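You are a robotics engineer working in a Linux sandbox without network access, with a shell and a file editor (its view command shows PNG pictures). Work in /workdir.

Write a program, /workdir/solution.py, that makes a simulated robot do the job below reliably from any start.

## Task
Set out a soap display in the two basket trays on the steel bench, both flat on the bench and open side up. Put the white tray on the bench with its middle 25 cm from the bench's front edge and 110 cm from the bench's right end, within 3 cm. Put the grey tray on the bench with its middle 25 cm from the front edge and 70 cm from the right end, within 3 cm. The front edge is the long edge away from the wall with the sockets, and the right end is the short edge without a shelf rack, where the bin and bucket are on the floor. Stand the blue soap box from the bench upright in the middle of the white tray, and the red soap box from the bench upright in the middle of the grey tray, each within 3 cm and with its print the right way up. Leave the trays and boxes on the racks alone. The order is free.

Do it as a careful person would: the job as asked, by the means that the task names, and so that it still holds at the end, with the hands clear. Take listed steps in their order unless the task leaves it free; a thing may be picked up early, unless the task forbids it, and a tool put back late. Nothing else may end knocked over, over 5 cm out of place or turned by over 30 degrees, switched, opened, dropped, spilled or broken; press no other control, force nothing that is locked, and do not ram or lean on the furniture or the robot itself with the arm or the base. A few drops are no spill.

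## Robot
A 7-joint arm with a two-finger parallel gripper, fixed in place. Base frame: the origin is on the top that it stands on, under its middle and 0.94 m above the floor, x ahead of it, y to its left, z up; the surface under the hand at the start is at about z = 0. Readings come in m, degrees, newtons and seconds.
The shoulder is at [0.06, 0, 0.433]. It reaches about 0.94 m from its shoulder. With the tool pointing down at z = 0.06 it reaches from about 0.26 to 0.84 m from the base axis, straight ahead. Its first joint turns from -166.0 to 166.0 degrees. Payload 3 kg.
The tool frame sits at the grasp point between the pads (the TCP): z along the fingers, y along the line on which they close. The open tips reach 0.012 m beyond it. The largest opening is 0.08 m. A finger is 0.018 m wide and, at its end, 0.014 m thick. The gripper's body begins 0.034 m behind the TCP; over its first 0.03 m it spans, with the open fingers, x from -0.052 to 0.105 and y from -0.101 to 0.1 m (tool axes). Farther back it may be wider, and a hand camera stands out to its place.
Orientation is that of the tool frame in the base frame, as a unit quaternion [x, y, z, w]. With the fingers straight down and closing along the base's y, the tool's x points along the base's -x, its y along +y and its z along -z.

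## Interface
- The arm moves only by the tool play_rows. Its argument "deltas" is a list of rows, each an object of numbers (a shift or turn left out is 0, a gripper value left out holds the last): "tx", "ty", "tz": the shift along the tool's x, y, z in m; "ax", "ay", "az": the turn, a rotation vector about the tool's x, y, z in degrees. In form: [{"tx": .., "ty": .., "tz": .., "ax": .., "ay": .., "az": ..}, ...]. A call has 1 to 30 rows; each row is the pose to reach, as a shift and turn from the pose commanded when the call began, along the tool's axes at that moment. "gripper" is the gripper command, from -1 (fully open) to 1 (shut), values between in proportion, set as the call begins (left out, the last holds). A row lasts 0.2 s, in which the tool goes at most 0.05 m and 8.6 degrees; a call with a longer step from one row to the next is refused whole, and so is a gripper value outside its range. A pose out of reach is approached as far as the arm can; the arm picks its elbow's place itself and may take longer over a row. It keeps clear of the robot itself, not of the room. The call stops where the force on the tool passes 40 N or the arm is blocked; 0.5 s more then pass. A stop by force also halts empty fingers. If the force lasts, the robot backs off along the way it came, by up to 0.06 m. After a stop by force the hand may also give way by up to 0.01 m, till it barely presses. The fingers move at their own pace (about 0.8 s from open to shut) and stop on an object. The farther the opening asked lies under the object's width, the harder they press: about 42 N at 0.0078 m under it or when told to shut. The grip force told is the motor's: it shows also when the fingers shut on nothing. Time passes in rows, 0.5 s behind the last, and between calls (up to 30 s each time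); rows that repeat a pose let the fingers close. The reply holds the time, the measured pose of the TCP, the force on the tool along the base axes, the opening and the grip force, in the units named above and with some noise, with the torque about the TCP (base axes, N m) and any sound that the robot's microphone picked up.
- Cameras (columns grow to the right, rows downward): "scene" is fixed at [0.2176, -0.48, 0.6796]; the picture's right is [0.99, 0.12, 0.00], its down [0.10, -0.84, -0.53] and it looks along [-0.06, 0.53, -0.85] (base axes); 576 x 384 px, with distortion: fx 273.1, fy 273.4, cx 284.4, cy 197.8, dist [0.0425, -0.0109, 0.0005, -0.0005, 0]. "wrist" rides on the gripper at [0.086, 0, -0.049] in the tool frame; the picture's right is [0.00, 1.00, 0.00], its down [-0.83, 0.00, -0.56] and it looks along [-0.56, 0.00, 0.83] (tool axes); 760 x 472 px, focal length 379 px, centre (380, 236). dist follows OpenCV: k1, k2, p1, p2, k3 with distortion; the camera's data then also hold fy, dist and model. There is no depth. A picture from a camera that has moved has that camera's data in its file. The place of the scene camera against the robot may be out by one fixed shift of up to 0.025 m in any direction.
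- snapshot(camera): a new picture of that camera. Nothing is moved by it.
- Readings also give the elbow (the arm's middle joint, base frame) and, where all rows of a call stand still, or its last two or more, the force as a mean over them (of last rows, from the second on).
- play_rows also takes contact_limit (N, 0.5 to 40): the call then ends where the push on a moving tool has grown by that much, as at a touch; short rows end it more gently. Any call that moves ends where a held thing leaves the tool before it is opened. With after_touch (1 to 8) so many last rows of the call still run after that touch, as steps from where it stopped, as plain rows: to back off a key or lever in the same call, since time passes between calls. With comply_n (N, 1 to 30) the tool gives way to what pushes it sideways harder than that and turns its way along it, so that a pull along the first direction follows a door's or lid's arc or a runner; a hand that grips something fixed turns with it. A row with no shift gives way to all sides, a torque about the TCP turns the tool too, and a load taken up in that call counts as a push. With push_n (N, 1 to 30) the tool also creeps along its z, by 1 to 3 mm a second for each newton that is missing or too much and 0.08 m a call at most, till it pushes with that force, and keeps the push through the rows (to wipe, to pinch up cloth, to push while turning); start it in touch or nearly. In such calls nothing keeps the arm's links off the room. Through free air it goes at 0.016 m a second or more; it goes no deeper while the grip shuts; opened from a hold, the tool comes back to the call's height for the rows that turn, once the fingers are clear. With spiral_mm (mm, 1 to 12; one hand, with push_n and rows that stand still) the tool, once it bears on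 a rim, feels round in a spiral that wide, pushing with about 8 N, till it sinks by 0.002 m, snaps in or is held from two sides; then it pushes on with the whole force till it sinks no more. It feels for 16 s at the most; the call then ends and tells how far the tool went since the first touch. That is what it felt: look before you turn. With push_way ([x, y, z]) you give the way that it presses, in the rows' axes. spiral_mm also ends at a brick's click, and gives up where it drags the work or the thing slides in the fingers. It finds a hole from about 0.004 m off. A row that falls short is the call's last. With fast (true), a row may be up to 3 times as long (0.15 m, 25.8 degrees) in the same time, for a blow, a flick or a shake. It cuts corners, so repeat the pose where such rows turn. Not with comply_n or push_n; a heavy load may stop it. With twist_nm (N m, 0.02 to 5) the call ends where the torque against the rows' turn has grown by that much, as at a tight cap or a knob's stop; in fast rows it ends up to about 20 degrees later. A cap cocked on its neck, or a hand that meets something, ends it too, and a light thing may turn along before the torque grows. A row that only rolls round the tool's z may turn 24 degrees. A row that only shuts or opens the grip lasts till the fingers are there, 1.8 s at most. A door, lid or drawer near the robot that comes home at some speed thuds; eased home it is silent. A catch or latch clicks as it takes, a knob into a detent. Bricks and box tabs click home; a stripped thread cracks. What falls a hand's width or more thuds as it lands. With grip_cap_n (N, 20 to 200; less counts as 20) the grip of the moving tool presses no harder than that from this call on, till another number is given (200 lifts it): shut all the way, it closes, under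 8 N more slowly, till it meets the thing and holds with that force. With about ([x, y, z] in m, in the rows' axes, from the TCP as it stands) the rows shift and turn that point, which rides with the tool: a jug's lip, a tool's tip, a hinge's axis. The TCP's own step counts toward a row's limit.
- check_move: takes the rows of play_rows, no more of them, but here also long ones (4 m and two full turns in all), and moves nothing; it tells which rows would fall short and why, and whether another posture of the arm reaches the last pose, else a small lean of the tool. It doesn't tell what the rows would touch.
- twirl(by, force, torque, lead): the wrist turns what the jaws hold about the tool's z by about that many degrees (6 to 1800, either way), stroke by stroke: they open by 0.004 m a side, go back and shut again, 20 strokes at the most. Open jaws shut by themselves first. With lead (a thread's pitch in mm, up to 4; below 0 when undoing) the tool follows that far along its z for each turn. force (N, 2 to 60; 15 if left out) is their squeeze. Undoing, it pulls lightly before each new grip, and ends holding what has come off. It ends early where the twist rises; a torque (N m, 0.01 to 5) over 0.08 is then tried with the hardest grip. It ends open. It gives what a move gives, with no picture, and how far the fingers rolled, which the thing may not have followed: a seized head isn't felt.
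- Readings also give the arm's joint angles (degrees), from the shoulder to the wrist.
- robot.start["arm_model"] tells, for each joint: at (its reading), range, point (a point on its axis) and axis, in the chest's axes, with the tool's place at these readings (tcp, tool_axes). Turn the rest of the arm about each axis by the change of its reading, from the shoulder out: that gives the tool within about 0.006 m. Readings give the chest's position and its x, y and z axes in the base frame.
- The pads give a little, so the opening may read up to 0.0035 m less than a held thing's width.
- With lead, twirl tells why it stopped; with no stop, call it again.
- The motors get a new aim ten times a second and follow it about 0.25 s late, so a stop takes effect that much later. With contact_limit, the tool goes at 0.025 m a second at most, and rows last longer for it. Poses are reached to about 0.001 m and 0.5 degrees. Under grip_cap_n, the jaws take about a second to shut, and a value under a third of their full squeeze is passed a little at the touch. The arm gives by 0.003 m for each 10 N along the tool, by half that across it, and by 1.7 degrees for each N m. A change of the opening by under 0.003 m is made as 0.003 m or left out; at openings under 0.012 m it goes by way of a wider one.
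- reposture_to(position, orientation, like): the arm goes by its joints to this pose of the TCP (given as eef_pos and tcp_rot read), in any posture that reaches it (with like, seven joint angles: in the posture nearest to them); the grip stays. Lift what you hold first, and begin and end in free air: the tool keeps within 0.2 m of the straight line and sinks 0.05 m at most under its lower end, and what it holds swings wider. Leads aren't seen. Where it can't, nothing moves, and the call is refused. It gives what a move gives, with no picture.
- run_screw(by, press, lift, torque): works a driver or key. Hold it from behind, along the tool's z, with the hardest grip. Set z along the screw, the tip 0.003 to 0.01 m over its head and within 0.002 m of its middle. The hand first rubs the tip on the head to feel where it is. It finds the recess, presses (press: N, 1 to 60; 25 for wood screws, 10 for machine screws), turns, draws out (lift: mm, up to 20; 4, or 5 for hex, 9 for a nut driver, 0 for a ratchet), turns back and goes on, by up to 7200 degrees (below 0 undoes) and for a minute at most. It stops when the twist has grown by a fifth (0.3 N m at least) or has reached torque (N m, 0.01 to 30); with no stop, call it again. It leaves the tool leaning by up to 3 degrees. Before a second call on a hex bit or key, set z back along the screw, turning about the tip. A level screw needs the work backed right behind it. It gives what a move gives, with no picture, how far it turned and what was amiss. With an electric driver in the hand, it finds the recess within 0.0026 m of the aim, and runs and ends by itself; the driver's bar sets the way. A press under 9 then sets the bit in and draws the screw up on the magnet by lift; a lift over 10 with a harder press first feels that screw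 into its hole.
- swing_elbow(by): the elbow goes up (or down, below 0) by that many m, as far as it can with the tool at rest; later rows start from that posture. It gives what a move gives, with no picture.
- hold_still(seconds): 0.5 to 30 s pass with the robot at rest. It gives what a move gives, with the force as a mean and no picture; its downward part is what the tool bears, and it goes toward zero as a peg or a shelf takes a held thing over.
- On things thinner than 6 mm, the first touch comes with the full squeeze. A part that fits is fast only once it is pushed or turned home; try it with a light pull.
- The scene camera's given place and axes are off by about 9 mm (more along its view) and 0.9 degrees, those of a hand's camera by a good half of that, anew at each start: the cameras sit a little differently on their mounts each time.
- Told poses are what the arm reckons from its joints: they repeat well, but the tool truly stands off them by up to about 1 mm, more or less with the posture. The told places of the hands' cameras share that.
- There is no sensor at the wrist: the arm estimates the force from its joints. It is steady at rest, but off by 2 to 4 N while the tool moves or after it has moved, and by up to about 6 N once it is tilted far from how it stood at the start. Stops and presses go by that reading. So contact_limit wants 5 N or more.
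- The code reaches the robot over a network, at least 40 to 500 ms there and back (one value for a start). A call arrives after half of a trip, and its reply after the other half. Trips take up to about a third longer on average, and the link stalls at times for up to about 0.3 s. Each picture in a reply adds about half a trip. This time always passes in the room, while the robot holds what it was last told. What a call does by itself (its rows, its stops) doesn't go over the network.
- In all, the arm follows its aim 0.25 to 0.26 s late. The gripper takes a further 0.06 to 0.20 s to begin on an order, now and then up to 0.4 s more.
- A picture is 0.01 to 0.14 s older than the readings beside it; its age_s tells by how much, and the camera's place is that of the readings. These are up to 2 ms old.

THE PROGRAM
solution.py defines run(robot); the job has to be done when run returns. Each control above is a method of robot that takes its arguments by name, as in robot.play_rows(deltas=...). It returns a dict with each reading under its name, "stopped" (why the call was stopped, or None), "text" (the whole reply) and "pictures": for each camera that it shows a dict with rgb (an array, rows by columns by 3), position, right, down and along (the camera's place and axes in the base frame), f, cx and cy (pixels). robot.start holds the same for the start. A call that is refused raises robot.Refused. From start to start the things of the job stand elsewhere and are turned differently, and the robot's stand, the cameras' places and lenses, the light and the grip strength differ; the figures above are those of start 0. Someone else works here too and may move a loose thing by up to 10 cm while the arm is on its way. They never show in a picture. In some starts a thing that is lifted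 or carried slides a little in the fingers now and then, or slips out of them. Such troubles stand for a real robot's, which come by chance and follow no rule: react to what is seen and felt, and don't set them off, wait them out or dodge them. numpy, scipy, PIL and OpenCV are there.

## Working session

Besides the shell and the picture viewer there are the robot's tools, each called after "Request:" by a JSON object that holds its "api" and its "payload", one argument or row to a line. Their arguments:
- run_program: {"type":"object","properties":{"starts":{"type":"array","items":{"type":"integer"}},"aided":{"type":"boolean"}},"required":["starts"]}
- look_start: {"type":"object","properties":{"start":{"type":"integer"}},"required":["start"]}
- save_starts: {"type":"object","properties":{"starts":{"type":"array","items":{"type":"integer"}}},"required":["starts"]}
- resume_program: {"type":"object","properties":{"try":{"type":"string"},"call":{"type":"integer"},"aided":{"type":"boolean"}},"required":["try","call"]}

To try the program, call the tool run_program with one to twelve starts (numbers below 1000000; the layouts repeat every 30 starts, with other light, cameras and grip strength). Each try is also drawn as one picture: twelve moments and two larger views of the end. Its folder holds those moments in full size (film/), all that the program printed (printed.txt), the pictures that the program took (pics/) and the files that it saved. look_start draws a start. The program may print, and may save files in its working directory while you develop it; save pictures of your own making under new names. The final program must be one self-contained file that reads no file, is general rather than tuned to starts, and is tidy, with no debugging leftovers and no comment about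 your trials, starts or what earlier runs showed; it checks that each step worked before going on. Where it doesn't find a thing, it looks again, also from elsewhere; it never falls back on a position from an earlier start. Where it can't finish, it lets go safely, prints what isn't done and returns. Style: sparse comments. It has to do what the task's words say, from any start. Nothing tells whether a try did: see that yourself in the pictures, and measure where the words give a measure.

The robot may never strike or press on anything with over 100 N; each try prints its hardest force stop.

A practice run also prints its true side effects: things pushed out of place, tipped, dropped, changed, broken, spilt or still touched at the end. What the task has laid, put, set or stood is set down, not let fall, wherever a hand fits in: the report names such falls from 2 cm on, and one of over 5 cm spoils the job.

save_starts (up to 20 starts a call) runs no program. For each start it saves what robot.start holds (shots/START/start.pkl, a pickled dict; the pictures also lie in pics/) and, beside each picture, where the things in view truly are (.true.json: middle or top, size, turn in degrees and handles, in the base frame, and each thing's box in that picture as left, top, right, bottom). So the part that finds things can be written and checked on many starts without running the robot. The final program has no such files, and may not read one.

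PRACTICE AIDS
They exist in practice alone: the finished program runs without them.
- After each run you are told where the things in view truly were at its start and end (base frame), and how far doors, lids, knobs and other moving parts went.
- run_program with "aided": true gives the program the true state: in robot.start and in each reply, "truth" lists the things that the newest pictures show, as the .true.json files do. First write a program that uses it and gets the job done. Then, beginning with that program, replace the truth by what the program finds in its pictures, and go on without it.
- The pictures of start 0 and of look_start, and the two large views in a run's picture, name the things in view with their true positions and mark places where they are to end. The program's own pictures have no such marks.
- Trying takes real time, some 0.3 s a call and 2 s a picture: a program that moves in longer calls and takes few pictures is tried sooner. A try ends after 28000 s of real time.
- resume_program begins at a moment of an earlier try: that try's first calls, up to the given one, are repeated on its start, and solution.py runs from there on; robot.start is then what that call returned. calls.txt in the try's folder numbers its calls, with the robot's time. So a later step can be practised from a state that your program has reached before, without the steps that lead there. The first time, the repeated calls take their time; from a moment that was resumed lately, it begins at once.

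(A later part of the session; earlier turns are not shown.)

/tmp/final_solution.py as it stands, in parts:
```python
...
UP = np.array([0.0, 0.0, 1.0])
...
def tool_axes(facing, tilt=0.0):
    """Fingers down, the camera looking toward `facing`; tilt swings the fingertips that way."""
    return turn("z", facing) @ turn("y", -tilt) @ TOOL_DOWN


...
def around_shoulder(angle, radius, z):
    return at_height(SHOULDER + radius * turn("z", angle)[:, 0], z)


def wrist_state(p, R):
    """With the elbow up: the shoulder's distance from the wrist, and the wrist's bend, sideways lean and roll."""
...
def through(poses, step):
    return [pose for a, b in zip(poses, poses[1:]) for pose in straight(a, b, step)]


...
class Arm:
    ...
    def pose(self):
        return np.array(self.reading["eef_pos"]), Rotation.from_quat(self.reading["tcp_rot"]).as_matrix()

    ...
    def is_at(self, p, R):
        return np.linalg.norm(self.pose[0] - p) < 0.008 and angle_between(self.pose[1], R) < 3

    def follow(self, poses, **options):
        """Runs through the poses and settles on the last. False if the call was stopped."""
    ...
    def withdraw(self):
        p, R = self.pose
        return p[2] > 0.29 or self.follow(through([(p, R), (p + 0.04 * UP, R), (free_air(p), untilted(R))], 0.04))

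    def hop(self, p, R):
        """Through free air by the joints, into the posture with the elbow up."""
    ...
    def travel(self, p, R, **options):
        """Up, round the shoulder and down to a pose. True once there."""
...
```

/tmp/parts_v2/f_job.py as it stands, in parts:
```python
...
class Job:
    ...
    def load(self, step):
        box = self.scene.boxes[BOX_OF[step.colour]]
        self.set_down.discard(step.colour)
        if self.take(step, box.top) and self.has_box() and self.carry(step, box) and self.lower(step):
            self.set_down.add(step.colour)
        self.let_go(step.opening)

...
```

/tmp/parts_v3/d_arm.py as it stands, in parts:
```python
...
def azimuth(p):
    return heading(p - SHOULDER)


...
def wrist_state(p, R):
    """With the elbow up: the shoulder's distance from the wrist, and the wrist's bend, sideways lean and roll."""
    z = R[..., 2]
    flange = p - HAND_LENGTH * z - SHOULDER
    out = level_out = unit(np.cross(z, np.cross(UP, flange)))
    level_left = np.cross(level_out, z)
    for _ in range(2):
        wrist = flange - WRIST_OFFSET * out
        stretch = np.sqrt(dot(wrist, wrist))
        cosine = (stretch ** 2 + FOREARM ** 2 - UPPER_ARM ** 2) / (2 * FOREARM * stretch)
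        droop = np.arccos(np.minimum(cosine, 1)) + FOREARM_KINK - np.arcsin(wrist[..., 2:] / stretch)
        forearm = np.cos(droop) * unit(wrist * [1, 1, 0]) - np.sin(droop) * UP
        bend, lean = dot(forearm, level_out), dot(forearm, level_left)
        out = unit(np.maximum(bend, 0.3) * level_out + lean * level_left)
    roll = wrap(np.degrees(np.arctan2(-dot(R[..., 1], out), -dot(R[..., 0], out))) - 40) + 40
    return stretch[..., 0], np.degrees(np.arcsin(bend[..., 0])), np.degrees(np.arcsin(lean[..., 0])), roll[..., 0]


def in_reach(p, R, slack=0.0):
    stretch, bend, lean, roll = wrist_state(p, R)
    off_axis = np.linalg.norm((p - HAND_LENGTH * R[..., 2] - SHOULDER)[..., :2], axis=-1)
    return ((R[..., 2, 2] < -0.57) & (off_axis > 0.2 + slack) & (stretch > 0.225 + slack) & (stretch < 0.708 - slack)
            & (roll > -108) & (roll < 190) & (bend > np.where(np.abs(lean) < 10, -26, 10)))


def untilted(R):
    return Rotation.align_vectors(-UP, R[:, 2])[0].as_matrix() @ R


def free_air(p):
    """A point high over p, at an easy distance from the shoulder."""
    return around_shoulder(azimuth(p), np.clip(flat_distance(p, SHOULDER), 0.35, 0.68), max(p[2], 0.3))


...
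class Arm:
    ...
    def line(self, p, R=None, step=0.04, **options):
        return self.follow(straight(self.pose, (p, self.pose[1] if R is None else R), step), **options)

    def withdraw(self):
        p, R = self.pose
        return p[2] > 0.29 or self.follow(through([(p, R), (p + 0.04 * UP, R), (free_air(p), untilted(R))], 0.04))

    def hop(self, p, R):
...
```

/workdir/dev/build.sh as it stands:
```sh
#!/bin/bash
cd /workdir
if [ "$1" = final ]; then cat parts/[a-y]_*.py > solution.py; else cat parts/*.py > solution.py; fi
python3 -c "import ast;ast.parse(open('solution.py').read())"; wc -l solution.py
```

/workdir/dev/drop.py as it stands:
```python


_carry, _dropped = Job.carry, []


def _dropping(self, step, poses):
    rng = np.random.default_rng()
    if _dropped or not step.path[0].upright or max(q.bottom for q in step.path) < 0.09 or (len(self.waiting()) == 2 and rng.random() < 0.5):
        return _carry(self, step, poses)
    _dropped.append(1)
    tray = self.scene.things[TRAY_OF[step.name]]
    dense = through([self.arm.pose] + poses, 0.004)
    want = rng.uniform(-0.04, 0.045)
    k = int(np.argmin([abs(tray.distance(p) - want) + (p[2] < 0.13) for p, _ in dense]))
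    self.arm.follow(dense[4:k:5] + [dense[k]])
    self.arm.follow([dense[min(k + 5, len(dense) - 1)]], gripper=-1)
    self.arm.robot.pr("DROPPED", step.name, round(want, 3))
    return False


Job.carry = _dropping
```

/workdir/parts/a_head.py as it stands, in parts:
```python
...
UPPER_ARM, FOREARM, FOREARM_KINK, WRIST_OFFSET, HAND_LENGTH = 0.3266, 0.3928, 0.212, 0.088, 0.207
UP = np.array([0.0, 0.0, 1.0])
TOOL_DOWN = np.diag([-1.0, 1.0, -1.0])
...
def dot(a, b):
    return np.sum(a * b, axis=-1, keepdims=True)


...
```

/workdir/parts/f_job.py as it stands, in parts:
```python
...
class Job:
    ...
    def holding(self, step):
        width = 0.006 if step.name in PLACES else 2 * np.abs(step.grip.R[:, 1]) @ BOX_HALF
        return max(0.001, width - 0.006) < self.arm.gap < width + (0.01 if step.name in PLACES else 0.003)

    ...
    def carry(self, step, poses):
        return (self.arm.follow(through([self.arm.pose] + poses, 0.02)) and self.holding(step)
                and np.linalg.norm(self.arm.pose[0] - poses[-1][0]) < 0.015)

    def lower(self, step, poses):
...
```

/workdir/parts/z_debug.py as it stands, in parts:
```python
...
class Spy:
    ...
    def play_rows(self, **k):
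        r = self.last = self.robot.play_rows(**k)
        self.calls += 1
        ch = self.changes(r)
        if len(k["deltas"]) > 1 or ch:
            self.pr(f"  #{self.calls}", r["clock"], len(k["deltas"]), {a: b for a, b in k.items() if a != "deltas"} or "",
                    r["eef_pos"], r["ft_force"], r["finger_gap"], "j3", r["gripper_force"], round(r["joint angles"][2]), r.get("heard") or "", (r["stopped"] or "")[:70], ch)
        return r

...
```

```bash
cd /workdir; f=runs/028_start5/out.txt; n=$(grep -n "stopped" $f | grep -vi "contact\|touch" | head -1 | cut -d: -f1); grep -n "^STEP" $f | cut -c1-170 | head -9; echo; sed -n "$((n-8)),$((n+8))p" $f | cut -c1-250
```

```text
30:STEP blue cost 0.0 grip [ 0.42  -0.121  0.05 ] tilt 0 d0.026 o0.08 to [0.374 0.164 0.04 ] 10.1 up q0.85 h0.10
44:STEP blue cost 0.0 grip [ 0.495 -0.116  0.05 ] tilt 0 d0.026 o0.08 to [0.373 0.166 0.04 ] 10.2 up q0.87 h0.10
66:STEP blue cost 4.2 grip [0.408 0.128 0.036] tilt 0 d0.026 o0.08 to [0.374 0.16  0.033] 30.1 up[ 0.5 -0.9  0. ] q0.96 h0.02
88:STEP blue cost 7.3 grip [0.414 0.182 0.043] tilt 45 d0.026 o0.08 to [0.374 0.159 0.068] -75.2 up[1.  0.3 0. ] q0.97 h0.02
114:STEP blue cost 2.9 grip [0.369 0.181 0.106] tilt 0 d0.026 o0.08 to [0.335 0.153 0.068] -149.9 up[-0.5  0.9 -0. ] q0.67 h0.02
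140:STEP blue cost 5.3 grip [0.326 0.168 0.113] tilt 45 d0.026 o0.08 to [0.336 0.152 0.04 ] 150.0 up q0.98 h0.02
163:STEP blue cost 0.0 grip [0.319 0.161 0.05 ] tilt 0 d0.026 o0.08 to [0.375 0.159 0.04 ] -170.0 up q0.71 h0.02
190:STEP blue cost 0.0 grip [0.349 0.106 0.05 ] tilt 0 d0.026 o0.08 to [0.375 0.157 0.041] 9.8 up q0.79 h0.02
212:STEP grey cost 1.2 grip [0.834 0.007 0.054] tilt 0 d0.009 o0.04 to [0.798 0.146 0.   ] -179.9 up q0.94
sed: invalid option -- '8'
Usage: sed [OPTION]... {script-only-if-no-other-script} [input-file]...

  -n, --quiet, --silent
                 suppress automatic printing of pattern space
      --debug
                 annotate program execution
  -e script, --expression=script
                 add the script to the commands to be executed
  -f script-file, --file=script-file
                 add the contents of script-file to the commands to be executed
  --follow-symlinks
                 follow symlinks when processing in place
  -i[SUFFIX], --in-place[=SUFFIX]
                 edit files in place (makes backup if SUFFIX supplied)
  -l N, --line-length=N
                 specify the desired line-wrap length for the 'l' command
  --posix
                 disable all GNU extensions.
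  -E, -r, --regexp-extended
                 use extended regular expressions in the script
                 (for portability use POSIX -E).
  -s, --separate
                 consider files as separate rather than as a single,
                 continuous long stream.
      --sandbox
                 operate in sandbox mode (disable e/r/w commands).
  -u, --unbuffered
                 load minimal amounts of data from the input files and flush
                 the output buffers more often
  -z, --null-data
                 separate lines by NUL characters
      --help     display this help and exit
      --version  output version information and exit

If no -e, --expression, -f, or --file option is given, then the first
non-option argument is taken as the sed script to interpret.  All
remaining arguments are names of input files; if no input files are
specified, then the standard input is read.

GNU sed home page: <https://www.gnu.org/software/sed/>.
General help using GNU software: <https://www.gnu.org/gethelp/>.
```

```bash
cd /workdir; f=runs/028_start5/out.txt; sed -n "140,190p" $f | grep -v " pic [0-9]* $" | cut -c1-235
```

```text
STEP blue cost 5.3 grip [0.326 0.168 0.113] tilt 45 d0.026 o0.08 to [0.336 0.152 0.04 ] 150.0 up q0.98 h0.02
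  #126 hop 244.9 [0.3304, 0.2231, 0.2999] [82, -30, -48, 162, -32, 44, -58]  
  #127 247.5 10 {'gripper': -1.0} [0.3052, 0.2025, 0.1531] [-1.2, -0.1, 0.4] 0.0798 j3 0.0 -29   
close_in True cpu 0.0
   seen [0.336 0.152 0.066] -149.9 up[-0.5  0.9  0. ] q0.78
  #130 252.6 17 {'contact_limit': 8} [0.3269, 0.1685, 0.1138] [-0.7, 1.0, 0.7] 0.0798 j3 0.1 -31   
  #131 254.5 5 {'gripper': 1.0} [0.3267, 0.1685, 0.1139] [-0.8, 0.9, 0.6] 0.0587 j3 42.0 -31   [('soap', (0.336, 0.152, 0.068), 108.0, 90)]
take ok cpu 0.0
  #132 259.5 22  [0.3764, 0.1276, 0.0762] [-1.1, -0.6, -5.3] 0.0587 j3 41.7 15   [('soap', (0.32, 0.16, 0.055), -30.0, 8)]
carry True cpu 0.0
  #133 261.1 11 {'contact_limit': 6} [0.3761, 0.1281, 0.0694] [-0.4, -0.5, -2.6] 0.0587 j3 42.6 15  stopped in row 5: the force on the tool changed by as much as was aske [('soap', (0.32, 0.161, 0.049), -30.0, 7)]
  #134 263.4 9 {'contact_limit': 9} [0.3768, 0.1281, 0.0533] [-0.5, -0.4, -2.6] 0.0587 j3 42.1 14  stopped in row 8: the force on the tool changed by as much as was aske [('soap', (0.318, 0.161, 0.041), -30.0, 0)]
lower True cpu 0.0
  #135 265.2 5 {'gripper': -1.0} [0.376, 0.1286, 0.0534] [-0.3, -0.9, -2.8] 0.0798 j3 0.1 15   
  #136 267.0 6  [0.4153, 0.105, 0.0988] [-0.8, 0.0, -2.2] 0.0798 j3 0.0 13   [('bask', (0.375, 0.159, 0.038), 10.0, 0), ('soap', (0.319, 0.161, 0.041), -30.0, 0)]
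  #137 269.4 9  [0.4154, 0.1043, 0.3007] [-0.7, 1.7, -1.5] 0.0798 j3 0.0 21   
  #138 hop 273.6 [0.3933, 0.1062, 0.5204] [17, -24, 1, 128, 0, 96, 0]  
  #141 hop 276.3 [0.6367, 0.081, 0.5199] [12, 7, -4, 96, 0, 82, 0]  
look_round None cpu 2.7
   scene white [0.375 0.159 0.   ] 10.0 up q0.80; grey [0.858 0.146 0.   ] 170.1 up q0.93; blue [0.319 0.161 0.039] 149.4 up q0.71; red [ 0.668 -0.117  0.039] 0.1 up q0.89
STEP blue cost 0.0 grip [0.319 0.161 0.05 ] tilt 0 d0.026 o0.08 to [0.375 0.159 0.04 ] -170.0 up q0.71 h0.02
  #144 hop 283.3 [0.3573, 0.1851, 0.3] [66, -26, -38, 162, -25, 42, -100]  
  #145 285.9 8 {'gripper': -1.0} [0.3185, 0.1612, 0.1078] [-1.3, -0.7, -0.6] 0.0798 j3 0.0 -1   
close_in True cpu 0.0
   seen [0.319 0.16  0.039] 149.7 up q0.82
  #148 291.0 17 {'contact_limit': 8} [0.3198, 0.1599, 0.0499] [-1.7, 0.6, -1.1] 0.0798 j3 0.0 -13   
  #149 293.0 5 {'gripper': 1.0} [0.3198, 0.16, 0.0501] [-2.1, 0.6, -1.1] 0.0587 j3 42.1 -13   [('soap', (0.319, 0.16, 0.041), -30.0, 0)]
take ok cpu 0.0
  #150 295.8 12  [0.3655, 0.1601, 0.0685] [-1.0, 0.3, -1.9] 0.0587 j3 41.7 -62   [('soap', (0.365, 0.16, 0.059), 4.0, 0)]
carry True cpu 0.0
  #151 298.1 11 {'contact_limit': 6} [0.3658, 0.1592, 0.0499] [-1.0, -1.1, -1.7] 0.0587 j3 42.7 -60  stopped in row 9: the force on the tool changed by as much as was aske [('soap', (0.365, 0.159, 0.041), 4.0, 0)]
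lower True cpu 0.0
  #152 299.9 5 {'gripper': -1.0} [0.3658, 0.1592, 0.0498] [-0.8, -1.0, 0.7] 0.0798 j3 0.1 -60   
  #153 301.0 6  [0.3658, 0.1592, 0.0686] [-1.6, 0.1, -1.0] 0.0798 j3 0.0 -62   
  #154 301.8 8  [0.3655, 0.1592, 0.0736] [-1.9, 0.3, -0.3] 0.0798 j3 0.0 -63   
  #155 hop 303.8 [0.3231, 0.1069, 0.0522] [117, 82, -60, 152, 104, 79, -188] the force on the tool passed its limit at 51 N (the readings are from after the stop); the commanded pose is now the measured one [('soap', (0.349, 0.108, 0.0
  #158 307.0 8  [0.3867, 0.1328, 0.2985] [-2.1, -0.1, -0.2] 0.0798 j3 0.1 -103   [('soap', (0.349, 0.107, 0.041), -2.0, 0)]
  #159 hop 312.6 [0.637, 0.0809, 0.52] [12, 7, -4, 95, 0, 83, 0]  
  #162 hop 318.5 [0.6478, 0.1972, 0.56] [19, 13, -2, 82, 5, 87, 62]  
  #165 hop 321.8 [0.3178, 0.2363, 0.5605] [26, -39, 9, 135, 12, 84, 85]  
look_round None cpu 5.9
   scene white [0.375 0.157 0.   ] 9.8 up q0.71; grey [0.858 0.146 0.   ] 170.0 up q0.96; blue [0.349 0.106 0.039] -1.3 up q0.79; red [ 0.668 -0.117  0.039] 0.2 up q0.86
STEP blue cost 0.0 grip [0.349 0.106 0.05 ] tilt 0 d0.026 o0.08 to [0.375 0.157 0.041] 9.8 up q0.79 h0.02
```

```bash
cd /workdir; cat > solution.py <<'E'
def run(robot):
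    s = robot.start
    show = lambda r: print({k: r.get(k) for k in ("eef_pos", "joint angles", "elbow", "stopped")}, r["text"][:260].replace("\n", " "))
    show(s)
    try:
        print([j["range"] for j in s["arm_model"]["joints"]])
    except Exception as e:
        print(str(s.get("arm_model"))[:300])
    print(robot.check_move(deltas=[{"tz": -0.03}, {"tz": -0.065}, {"tz": -0.2}])["text"][:600])
    show(robot.play_rows(deltas=[{"tz": -0.015 * k} for k in (1, 2, 3, 4, 4)]))
    show(robot.swing_elbow(by=0.3))
    show(robot.play_rows(deltas=[{"tz": -0.03 * k} for k in (1, 2, 3, 4, 4)]))
E
```

```text
(no output)
```

Request:
{"api": "resume_program", "payload": {
  "try": "028_start5",
  "call": 152,
  "aided": true
}}

```text
start 5: the program ran to its end; ended at 303 s after 4 calls; force stops 0; side effects: none; picture: runs/029_start5/film.png
truly, at the start (base frame, m): basket tray middle [0.373, 0.166, 0.038], turned 10.0 degrees; stocking bench top top [0.627, 0.273, 0.0], turned 0.0 degrees; basket tray middle [0.86, 0.144, 0.038], turned -10.0 degrees; soap box middle [0.42, -0.12, 0.038], turned 0.0 degrees; tray top [0.373, 0.166, 0.003], turned 10.0 degrees; soap box middle [0.669, -0.117, 0.038], turned 0.0 degrees; grey tray top [0.86, 0.144, 0.003], turned -10.0 degrees
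truly, at the end (base frame, m): basket tray middle [0.375, 0.159, 0.038], turned 10.0 degrees; stocking bench top top [0.627, 0.273, 0.0], turned 0.0 degrees; basket tray middle [0.86, 0.144, 0.038], turned -10.0 degrees; soap box middle [0.365, 0.159, 0.041], turned 4.0 degrees; soap box middle [0.669, -0.117, 0.038], turned 0.0 degrees; grey tray top [0.86, 0.144, 0.003], turned -10.0 degrees; kitchen scale tare button middle [0.18, 0.509, 0.019], slid to -0.0 (shut 0.0, open 0.002); price checker middle [0.485, 0.545, 0.095], turned 0.0 degrees
truly, parts that move: top drawer unit drawer slides from 0 (shut) to 465 (open) mm: 0 at the start, 0 to 0 on the way, 0 at the end; second drawer unit drawer slides from 0 (shut) to 465 (open) mm: 0 at the start, 0 to 0 on the way, 0 at the end; kitchen scale tare button slides from 0 (shut) to 2 (open) mm: -0 at the start, -0 to -0 on the way, -0 at the end
{'eef_pos': [0.3657, 0.1592, 0.0501], 'joint angles': [128.4, 93.7, -59.7, 149.8, 118.3, 78.5, -208.9], 'elbow': [-0.078, 0.2888, 0.3711], 'stopped': None} clock: 299.9 eef_pos: [0.3657, 0.1592, 0.0501] tcp_rot: [1.0, 0.031, 0.0, 0.002] ft_force: [-0.8, -1.0, 0.7] mean force: [-0.79, -1.02, 0.3] torque: [0.13, -0.12, 0.03] finger_gap: 0.0798 gripper_force: 0.0 joint angles: [128.4, 93.7, -59.7, 149.8, 118.3, 78.5
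{'at': [-31.76, 17.65, -0.75, 136.48, 0.53, 25.85, -32.97], 'range': [[-164.0, 164.0], [-99.0, 99.0], [-164.0, 164.0], [6.0, 174.0], [-164.0, 164.0], [-33.0, 179.0], [-209.0, 119.0]], 'point': [[0.06, 0.0, 0.0], [0.06, 0.0, 0.0], [0.1415, -0.0504, 0.3012], [0.2077, -0.0927, 0.2762], [0.4111, -0.2236
would fall short: row 1, 2, 3 (row 1: the arm would meet the robot's body; short by 0.011 m and 0.0 degrees; another posture of the arm reaches the last pose)
{'eef_pos': [0.3658, 0.1593, 0.0687], 'joint angles': [129.5, 93.4, -62.4, 151.5, 116.1, 80.2, -208.7], 'elbow': [-0.0831, 0.2879, 0.3761], 'stopped': None} clock: 301.1 eef_pos: [0.3658, 0.1593, 0.0687] tcp_rot: [1.0, 0.031, 0.001, 0.001] ft_force: [-1.0, -0.8, -0.7] torque: [0.07, -0.13, 0.09] finger_gap: 0.0798 gripper_force: 0.2 joint angles: [129.5, 93.4, -62.4, 151.5, 116.1, 80.2, -208.7] elbow: [-0.0831, 0.
{'eef_pos': [0.3659, 0.1595, 0.0689], 'joint angles': [129.5, 93.4, -62.4, 151.5, 116.0, 80.2, -208.7], 'elbow': [-0.0831, 0.2879, 0.3761], 'stopped': None} clock: 302.0 eef_pos: [0.3659, 0.1595, 0.0689] tcp_rot: [1.0, 0.031, 0.0, 0.002] ft_force: [-1.0, -0.6, -0.5] torque: [0.1, -0.13, 0.09] finger_gap: 0.0798 gripper_force: 0.1 joint angles: [129.5, 93.4, -62.4, 151.5, 116.0, 80.2, -208.7] elbow: [-0.0831, 0.287
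{'eef_pos': [0.3656, 0.1593, 0.0736], 'joint angles': [129.7, 93.1, -63.1, 151.9, 115.3, 80.4, -208.7], 'elbow': [-0.0829, 0.2881, 0.3789], 'stopped': None} clock: 302.8 eef_pos: [0.3656, 0.1593, 0.0736] tcp_rot: [1.0, 0.031, 0.0, 0.002] ft_force: [-2.0, -0.6, -1.1] torque: [0.09, -0.31, -0.06] finger_gap: 0.0798 gripper_force: 0.2 joint angles: [129.7, 93.1, -63.1, 151.9, 115.3, 80.4, -208.7] elbow: [-0.0829, 0.2
```

```bash
cd /workdir; dev/build.sh final; python3 -c "
import pickle;s=pickle.load(open('shots/5/start.pkl','rb'));m=s['arm_model'];print(str(m)[:200]); import re;print(re.findall(r'range.: (\[[^\]]*\])',str(m)))"; grep -hE "^  #[0-9]+ [0-9]" runs/0{18,22,28}_*/out.txt | python3 -c "
import sys,re,numpy as np
v=[]
for l in sys.stdin:
    m=re.search(r'j3 (-?[\d.]+) (-?\d+)?',l); v.append(abs(float(m.group(2) or m.group(1))))
print(len(v),np.percentile(v,[50,90,99,100]))"
```

```text
1321 solution.py
{'at': [-31.76, 17.65, -0.75, 136.48, 0.53, 25.85, -32.97], 'range': [[-164.0, 164.0], [-99.0, 99.0], [-164.0, 164.0], [6.0, 174.0], [-164.0, 164.0], [-33.0, 179.0], [-209.0, 119.0]], 'point': [[0.06,
['[[-164.0, 164.0]']
676 [  3.   25.5  62.  126. ]
```

```bash
cd /workdir; dev/build.sh final; cat >> solution.py <<'E'


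def run(robot):
    arm = Arm(robot)
    A = -65
    for radius in (0.27, 0.31, 0.35, 0.40):
        out = []
        for r0, r1 in ((-100, -60), (-60, -100), (-20, -60), (20, -20), (20, 60), (60, 100), (100, 140), (140, 100), (140, 180), (180, 140)):
            arm.hop(around_shoulder(A, 0.45, 0.4), tool_axes(A))
            p, R = around_shoulder(A, radius, 0.05), tool_axes(A + r0)
            ok = arm.travel(p, R)
            q, Q = around_shoulder(A - 5, radius + 0.03, 0.05), tool_axes(A - 5 + r1)
            J = [arm.reading["joint angles"]]
            arm.follow(through([(p, R), (p + 0.02 * UP, R), (q + 0.02 * UP, Q), (q, Q)], 0.02))
            J.append(arm.reading["joint angles"]); ez = arm.reading["elbow"][2]; ok2 = arm.is_at(q, Q)
            arm.withdraw()
            out.append(f"{r0}>{r1}:{'' if ok and ok2 and arm.pose[0][2] > 0.28 else 'BAD '}j5 {J[0][4]:.0f}/{J[1][4]:.0f} e{ez:.2f}")
        print(radius, f"bend {wrist_state(p, R)[1]:.0f} j6 {J[0][5]:.0f} |", "; ".join(out))
E
```

```text
1321 solution.py
```

Request:
{"api": "run_program", "payload": {
  "starts": [0],
  "aided": true
}}

```text
start 0: the program ran to its end; ended at 602 s after 200 calls; force stops 0; side effects: none; picture: runs/030_start0/film.png
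truly, at the start (base frame, m): basket tray middle [0.37, 0.176, 0.038], turned 10.0 degrees; stocking bench top top [0.677, 0.223, 0.0], turned 0.0 degrees; basket tray middle [0.897, 0.073, 0.038], turned -10.0 degrees; soap box middle [0.516, -0.06, 0.038], turned 0.0 degrees; tray top [0.37, 0.176, 0.003], turned 10.0 degrees; soap box middle [0.707, -0.154, 0.038], turned 0.0 degrees; grey tray top [0.897, 0.073, 0.003], turned -10.0 degrees
truly, at the end (base frame, m): basket tray middle [0.37, 0.176, 0.038], turned 10.0 degrees; stocking bench top top [0.677, 0.223, 0.0], turned 0.0 degrees; basket tray middle [0.897, 0.073, 0.038], turned -10.0 degrees; soap box middle [0.516, -0.06, 0.038], turned 0.0 degrees; tray top [0.37, 0.176, 0.003], turned 10.0 degrees; soap box middle [0.707, -0.154, 0.038], turned 0.0 degrees; grey tray top [0.897, 0.073, 0.003], turned -10.0 degrees
truly, parts that move: top drawer unit drawer slides from 0 (shut) to 465 (open) mm: 0 at the start, 0 to 0 on the way, 0 at the end
0.27 bend -22 j6 -23 | -100>-60:j5 -7/-22 e0.65; -60>-100:j5 119/112 e0.64; -20>-60:j5 121/116 e0.46; 20>-20:j5 120/113 e0.64; 20>60:j5 120/110 e0.64; 60>100:j5 120/109 e0.64; 100>140:j5 119/111 e0.55; 140>100:j5 53/61 e0.62; 140>180:j5 51/12 e0.65; 180>140:j5 20/31 e0.65
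0.31 bend -15 j6 -16 | -100>-60:j5 -14/-30 e0.65; -60>-100:j5 108/94 e0.64; -20>-60:BAD j5 -106/-113 e0.45; 20>-20:j5 107/96 e0.64; 20>60:j5 106/97 e0.63; 60>100:j5 106/96 e0.64; 100>140:j5 108/77 e0.64; 140>100:j5 51/69 e0.64; 140>180:j5 54/16 e0.65; 180>140:j5 28/43 e0.65
0.35 bend -10 j6 -10 | -100>-60:j5 -14/-22 e0.65; -60>-100:j5 91/83 e0.63; -20>-60:j5 -92/-66 e0.64; 20>-20:j5 90/82 e0.63; 20>60:j5 89/71 e0.64; 60>100:j5 92/78 e0.64; 100>140:j5 92/75 e0.64; 140>100:j5 54/67 e0.64; 140>180:j5 56/14 e0.65; 180>140:j5 31/32 e0.65
0.4 bend -3 j6 -2 | -100>-60:j5 -14/-21 e0.64; -60>-100:j5 -10/7 e0.64; -20>-60:j5 -9/11 e0.64; 20>-20:j5 -4/15 e0.64; 20>60:j5 -4/-21 e0.64; 60>100:j5 4/-14 e0.64; 100>140:j5 10/-9 e0.64; 140>100:j5 18/33 e0.64; 140>180:j5 15/-2 e0.64; 180>140:j5 32/33 e0.64
```

```bash
cd /workdir; dev/build.sh final
```

```text
1321 solution.py
```

```bash
cd /workdir; export OMP_NUM_THREADS=1 OPENBLAS_NUM_THREADS=1; python3 - <<'E'
def sub(f,a,b):
    s=open(f).read(); assert s.count(a)==1,(f,a,s.count(a)); open(f,'w').write(s.replace(a,b))
sub('parts/d_arm.py','''    return ((R[..., 2, 2] < -0.57) & (off_axis > 0.2 + slack) & (stretch > 0.225 + slack) & (stretch < 0.708 - slack)
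            & (roll > -108) & (roll < 190) & (bend > np.where(np.abs(lean) < 10, -26, 10)))
''','''    spare_roll = np.where(bend > -5, 149, 80)  # a wrist that is bent back may flip, which uses up the last joint's range
    return ((R[..., 2, 2] < -0.57) & (off_axis > 0.2 + slack) & (stretch > 0.225 + slack) & (stretch < 0.708 - slack)
            & (np.abs(roll - MID_ROLL) < spare_roll) & (bend > np.where(np.abs(lean) < 10, -26, 10)))
''')
sub('parts/d_arm.py','-dot(R[..., 0], out))) - 40) + 40','-dot(R[..., 0], out))) - MID_ROLL) + MID_ROLL')
sub('parts/a_head.py','UP = np.array','MID_ROLL = 40.0  # the hand\'s roll with the last joint in the middle of its range\nUP = np.array')
sub('parts/d_arm.py','''        p, R = self.pose
        return p[2] > 0.29 or self.follow(through([(p, R), (p + 0.04 * UP, R), (free_air(p), untilted(R))], 0.04))
''','''        """Up into free air; if that falls short, once more gently while the wrist unwinds. True once there."""
        p, R = self.pose
        if p[2] < 0.29:
            self.follow(through([(p, R), (p + 0.04 * UP, R), (free_air(p), untilted(R))], 0.04))
        if self.pose[0][2] < 0.25:
            self.line(around_shoulder(azimuth(p), 0.45, 0.3), tool_axes(azimuth(p) + MID_ROLL), 0.01, contact_limit=15)
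        return self.pose[0][2] > 0.25
''')
sub('parts/f_job.py','''        return (self.arm.follow(through([self.arm.pose] + poses, 0.02)) and self.holding(step)
                and np.linalg.norm(self.arm.pose[0] - poses[-1][0]) < 0.015)
''','''        return self.arm.follow(through([self.arm.pose] + poses, 0.02)) and self.holding(step) and self.arm.is_at(*poses[-1])
''')
E
dev/build.sh final; cat >> solution.py <<'E'


def run(robot):
    arm = Arm(robot)
    p, R = arm.pose
    arm.line(p - 0.065 * R[:, 2], step=0.015)
    print(arm.withdraw(), arm.reading["eef_pos"], arm.reading["joint angles"], arm.reading["stopped"])
    print(arm.travel(around_shoulder(20, 0.4, 0.52), tool_axes(20)), arm.reading["joint angles"])
E
```

```text
1327 solution.py
```

Request:
{"api": "resume_program", "payload": {
  "try": "028_start5",
  "call": 152,
  "aided": true
}}

```text
start 5: the program ran to its end; ended at 318 s after 5 calls; force stops 0; side effects: none; picture: runs/031_start5/film.png
truly, at the start (base frame, m): basket tray middle [0.373, 0.166, 0.038], turned 10.0 degrees; stocking bench top top [0.627, 0.273, 0.0], turned 0.0 degrees; basket tray middle [0.86, 0.144, 0.038], turned -10.0 degrees; soap box middle [0.42, -0.12, 0.038], turned 0.0 degrees; tray top [0.373, 0.166, 0.003], turned 10.0 degrees; soap box middle [0.669, -0.117, 0.038], turned 0.0 degrees; grey tray top [0.86, 0.144, 0.003], turned -10.0 degrees
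truly, at the end (base frame, m): basket tray middle [0.375, 0.159, 0.038], turned 10.0 degrees; stocking bench top top [0.627, 0.273, 0.0], turned 0.0 degrees; basket tray middle [0.86, 0.144, 0.038], turned -10.0 degrees; soap box middle [0.365, 0.159, 0.041], turned 4.0 degrees; soap box middle [0.669, -0.117, 0.038], turned 0.0 degrees; grey tray top [0.86, 0.144, 0.003], turned -10.0 degrees
truly, parts that move: kitchen scale tare button slides from 0 (shut) to 2 (open) mm: -0 at the start, -0 to -0 on the way, -0 at the end
True [0.459, 0.2076, 0.3004] [117.3, 79.4, -98.8, 139.0, 76.7, 87.6, -89.7] None
True [19.5, -28.8, 0.4, 134.2, 0.3, 74.6, -0.2]
```

```bash
cd /workdir; export OMP_NUM_THREADS=1 OPENBLAS_NUM_THREADS=1; dev/build.sh final; python3 dev/t8.py | grep -c True;  (timeout 250 python3 dev/t11.py move 0 90 | tail -4 | cut -c1-160 &  timeout 250 python3 dev/t11.py up 0 60 | tail -4| cut -c1-160; wait)
```

```text
1327 solution.py
30
up bad 0 of 60
move bad 0 of 90
```

```bash
cd /workdir; export OMP_NUM_THREADS=1 OPENBLAS_NUM_THREADS=1; (timeout 560 python3 dev/t11.py lie 0 45 > /tmp/lie.txt &  timeout 560 python3 dev/t11.py odd 0 45 > /tmp/odd.txt; wait); grep -hE "False|bad" /tmp/lie.txt /tmp/odd.txt | cut -c1-160
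```

```text
lie bad 0 of 45
odd bad 0 of 45
```

```bash
cd /workdir; sed -i 's/"j3", r\["gripper_force"\], round(r\["joint angles"\]\[2\])/"j3", round(r["joint angles"][2]), "e", r["elbow"][2]/' parts/z_debug.py; dev/build.sh; cat dev/drop.py >> solution.py
```

```text
1424 solution.py
```

Request:
{"api": "run_program", "payload": {
  "starts": [5,20,6,10],
  "aided": true
}}

```text
start 5: the program ran to its end; ended at 591 s after 312 calls; force stops 0; side effects: none; picture: runs/032_start5/film.png
truly, at the start (base frame, m): basket tray middle [0.373, 0.166, 0.038], turned 10.0 degrees; stocking bench top top [0.627, 0.273, 0.0], turned 0.0 degrees; basket tray middle [0.86, 0.144, 0.038], turned -10.0 degrees; soap box middle [0.42, -0.12, 0.038], turned 0.0 degrees; tray top [0.373, 0.166, 0.003], turned 10.0 degrees; soap box middle [0.669, -0.117, 0.038], turned 0.0 degrees; grey tray top [0.86, 0.144, 0.003], turned -10.0 degrees
truly, at the end (base frame, m): basket tray middle [0.374, 0.071, 0.038], turned 1.0 degrees; stocking bench top top [0.627, 0.273, 0.0], turned 0.0 degrees; basket tray middle [0.777, 0.072, 0.038], turned 0.0 degrees; soap box middle [0.376, 0.072, 0.041], turned 1.0 degrees; soap box middle [0.774, 0.074, 0.041], turned 180.0 degrees
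truly, parts that move: kitchen scale tare button slides from 0 (shut) to 2 (open) mm: -0 at the start, -0 to -0 on the way, -0 at the end
Done: both trays are in place, each with its box upright in the middle.

start 20: the program ran to its end; ended at 428 s after 213 calls; force stops 0; side effects: none; picture: runs/032_start20/film.png
truly, at the start (base frame, m): basket tray middle [0.363, 0.204, 0.038], turned 10.0 degrees; stocking bench top top [0.577, 0.323, 0.0], turned 0.0 degrees; basket tray middle [0.81, 0.182, 0.038], turned -10.0 degrees; soap box middle [0.421, -0.027, 0.038], turned 0.0 degrees; tray top [0.363, 0.204, 0.003], turned 10.0 degrees; soap box middle [0.669, -0.049, 0.038], turned 0.0 degrees; grey tray top [0.81, 0.182, 0.003], turned -10.0 degrees
truly, at the end (base frame, m): basket tray middle [0.338, 0.124, 0.038], turned 0.0 degrees; stocking bench top top [0.577, 0.323, 0.0], turned 0.0 degrees; basket tray middle [0.726, 0.123, 0.038], turned -1.0 degrees; soap box middle [0.339, 0.123, 0.041], turned 0.0 degrees; soap box middle [0.725, 0.122, 0.041], turned 179.0 degrees
truly, parts that move: price checker switch turns from 8 (shut) to -8 (open) degrees: 8 at the start, 8 to 8 on the way, 8 at the end; kitchen scale tare button slides from 0 (shut) to 2 (open) mm: -0 at the start, -0 to -0 on the way, -0 at the end; print key slides from 0 (shut) to 3 (open) mm: -0 at the start, -0 to -0 on the way, -0 at the end; printer switch turns from 8 (shut) to -8 (open) degrees: 8 at the start, 8 to 8 on the way, 8 at the end
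Done: both trays are in place, each with its box upright in the middle.

start 6: the program ran to its end; ended at 322 s after 186 calls; force stops 0; side effects: none; picture: runs/032_start6/film.png
truly, at the start (base frame, m): basket tray middle [0.725, 0.491, 0.038], turned -125.0 degrees; stocking bench top top [0.634, 0.247, 0.0], turned -135.0 degrees; basket tray middle [0.386, 0.212, 0.038], turned -145.0 degrees; soap box middle [0.457, 0.61, 0.038], turned -135.0 degrees; tray top [0.725, 0.491, 0.003], turned -125.0 degrees; soap box middle [0.257, 0.469, 0.038], turned -135.0 degrees; grey tray top [0.386, 0.212, 0.003], turned -145.0 degrees
truly, at the end (base frame, m): basket tray middle [0.669, 0.56, 0.038], turned -137.0 degrees; stocking bench top top [0.634, 0.247, 0.0], turned -135.0 degrees; basket tray middle [0.382, 0.278, 0.038], turned -136.0 degrees; soap box middle [0.668, 0.56, 0.041], turned -138.0 degrees; soap box middle [0.385, 0.277, 0.041], turned -136.0 degrees
truly, parts that move: print key slides from 0 (shut) to 3 (open) mm: -0 at the start, -0 to -0 on the way, -0 at the end; printer switch turns from 8 (shut) to -8 (open) degrees: 8 at the start, 8 to 8 on the way, 8 at the end; price checker switch turns from 8 (shut) to -8 (open) degrees: 8 at the start, 8 to 8 on the way, 8 at the end; kitchen scale tare button slides from 0 (shut) to 2 (open) mm: -0 at the start, -0 to -0 on the way, -0 at the end
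Done: both trays are in place, each with its box upright in the middle.

start 10: the program ran to its end; ended at 279 s after 138 calls; force stops 0; side effects: none; picture: runs/032_start10/film.png
truly, at the start (base frame, m): basket tray middle [0.371, -0.114, 0.038], turned -35.0 degrees; stocking bench top top [0.707, -0.25, 0.0], turned -45.0 degrees; basket tray middle [0.762, -0.462, 0.038], turned -55.0 degrees; soap box middle [0.273, -0.395, 0.038], turned -45.0 degrees; tray top [0.371, -0.114, 0.003], turned -35.0 degrees; soap box middle [0.49, -0.599, 0.038], turned -45.0 degrees; grey tray top [0.762, -0.462, 0.003], turned -55.0 degrees; kitchen scale tare button middle [0.558, 0.233, 0.019], slid to -0.0 (shut 0.0, open 0.002); price checker middle [0.799, 0.043, 0.095], turned -45.0 degrees; kitchen scale middle [0.58, 0.332, 0.009], turned -45.0 degrees; price checker switch middle [0.86, -0.09, 0.06], turned to 8.0 degrees (shut 8.0, open -8.0)
truly, at the end (base frame, m): basket tray middle [0.385, -0.215, 0.038], turned -44.0 degrees; stocking bench top top [0.707, -0.25, 0.0], turned -45.0 degrees; basket tray middle [0.671, -0.5, 0.038], turned -44.0 degrees; soap box middle [0.385, -0.22, 0.041], turned -44.0 degrees; soap box middle [0.67, -0.498, 0.041], turned -44.0 degrees; grey tray top [0.671, -0.5, 0.003], turned -44.0 degrees
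truly, parts that move: kitchen scale tare button slides from 0 (shut) to 2 (open) mm: -0 at the start, -0 to -0 on the way, -0 at the end; price checker switch turns from 8 (shut) to -8 (open) degrees: 8 at the start, 8 to 8 on the way, 8 at the end; top drawer unit drawer slides from 0 (shut) to 465 (open) mm: 0 at the start, 0 to 0 on the way, 0 at the end; second drawer unit drawer slides from 0 (shut) to 465 (open) mm: 0 at the start, 0 to 0 on the way, 0 at the end; print key slides from 0 (shut) to 3 (open) mm: -0 at the start, -0 to -0 on the way, -0 at the end
Done: both trays are in place, each with its box upright in the middle.
```

```bash
cd /workdir; dev/build.sh final; cp solution.py /tmp/final_solution.py; python3 dev/sc.py runs/032_start*; for d in runs/032_start*; do echo $d carryFalse $(grep -c "carry False" $d/out.txt) min-elbow $(grep -oE " e [0-9.]+" $d/out.txt | cut -c4- | sort -n | head -1); done
```

```text
1327 solution.py
032_start10 steps 6 ci- 0 take- 0 slip 0 low- 0 ref 0 xov 0 top 0 F5 q0.87 s0.74 goalerr [3, -4, 3, -4]
032_start20 steps 10 ci- 1 take- 0 slip 0 low- 0 ref 0 xov 0 top 4 F4 q0.80 s0.64 goalerr [-7, -2, -7, -2]
032_start5 steps 13 ci- 1 take- 0 slip 2 low- 0 ref 0 xov 2 top 11 F6 q0.63 s0.67 goalerr [-2, -3, -2, -2]
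032_start6 steps 9 ci- 0 take- 1 slip 1 low- 0 ref 0 xov 0 top 0 F6 q0.73 s0.84 goalerr [1, -2, 1, -2]
runs/032_start10 carryFalse 1 min-elbow 0.4621
runs/032_start20 carryFalse 1 min-elbow 0.4209
runs/032_start5 carryFalse 3 min-elbow 0.4191
runs/032_start6 carryFalse 2 min-elbow 0.4179
```

```bash
cd /workdir; cmp solution.py /tmp/final_solution.py && grep -cE "open\(|pickle|truth|Spy|DROPPED" solution.py
```

```text
0
```

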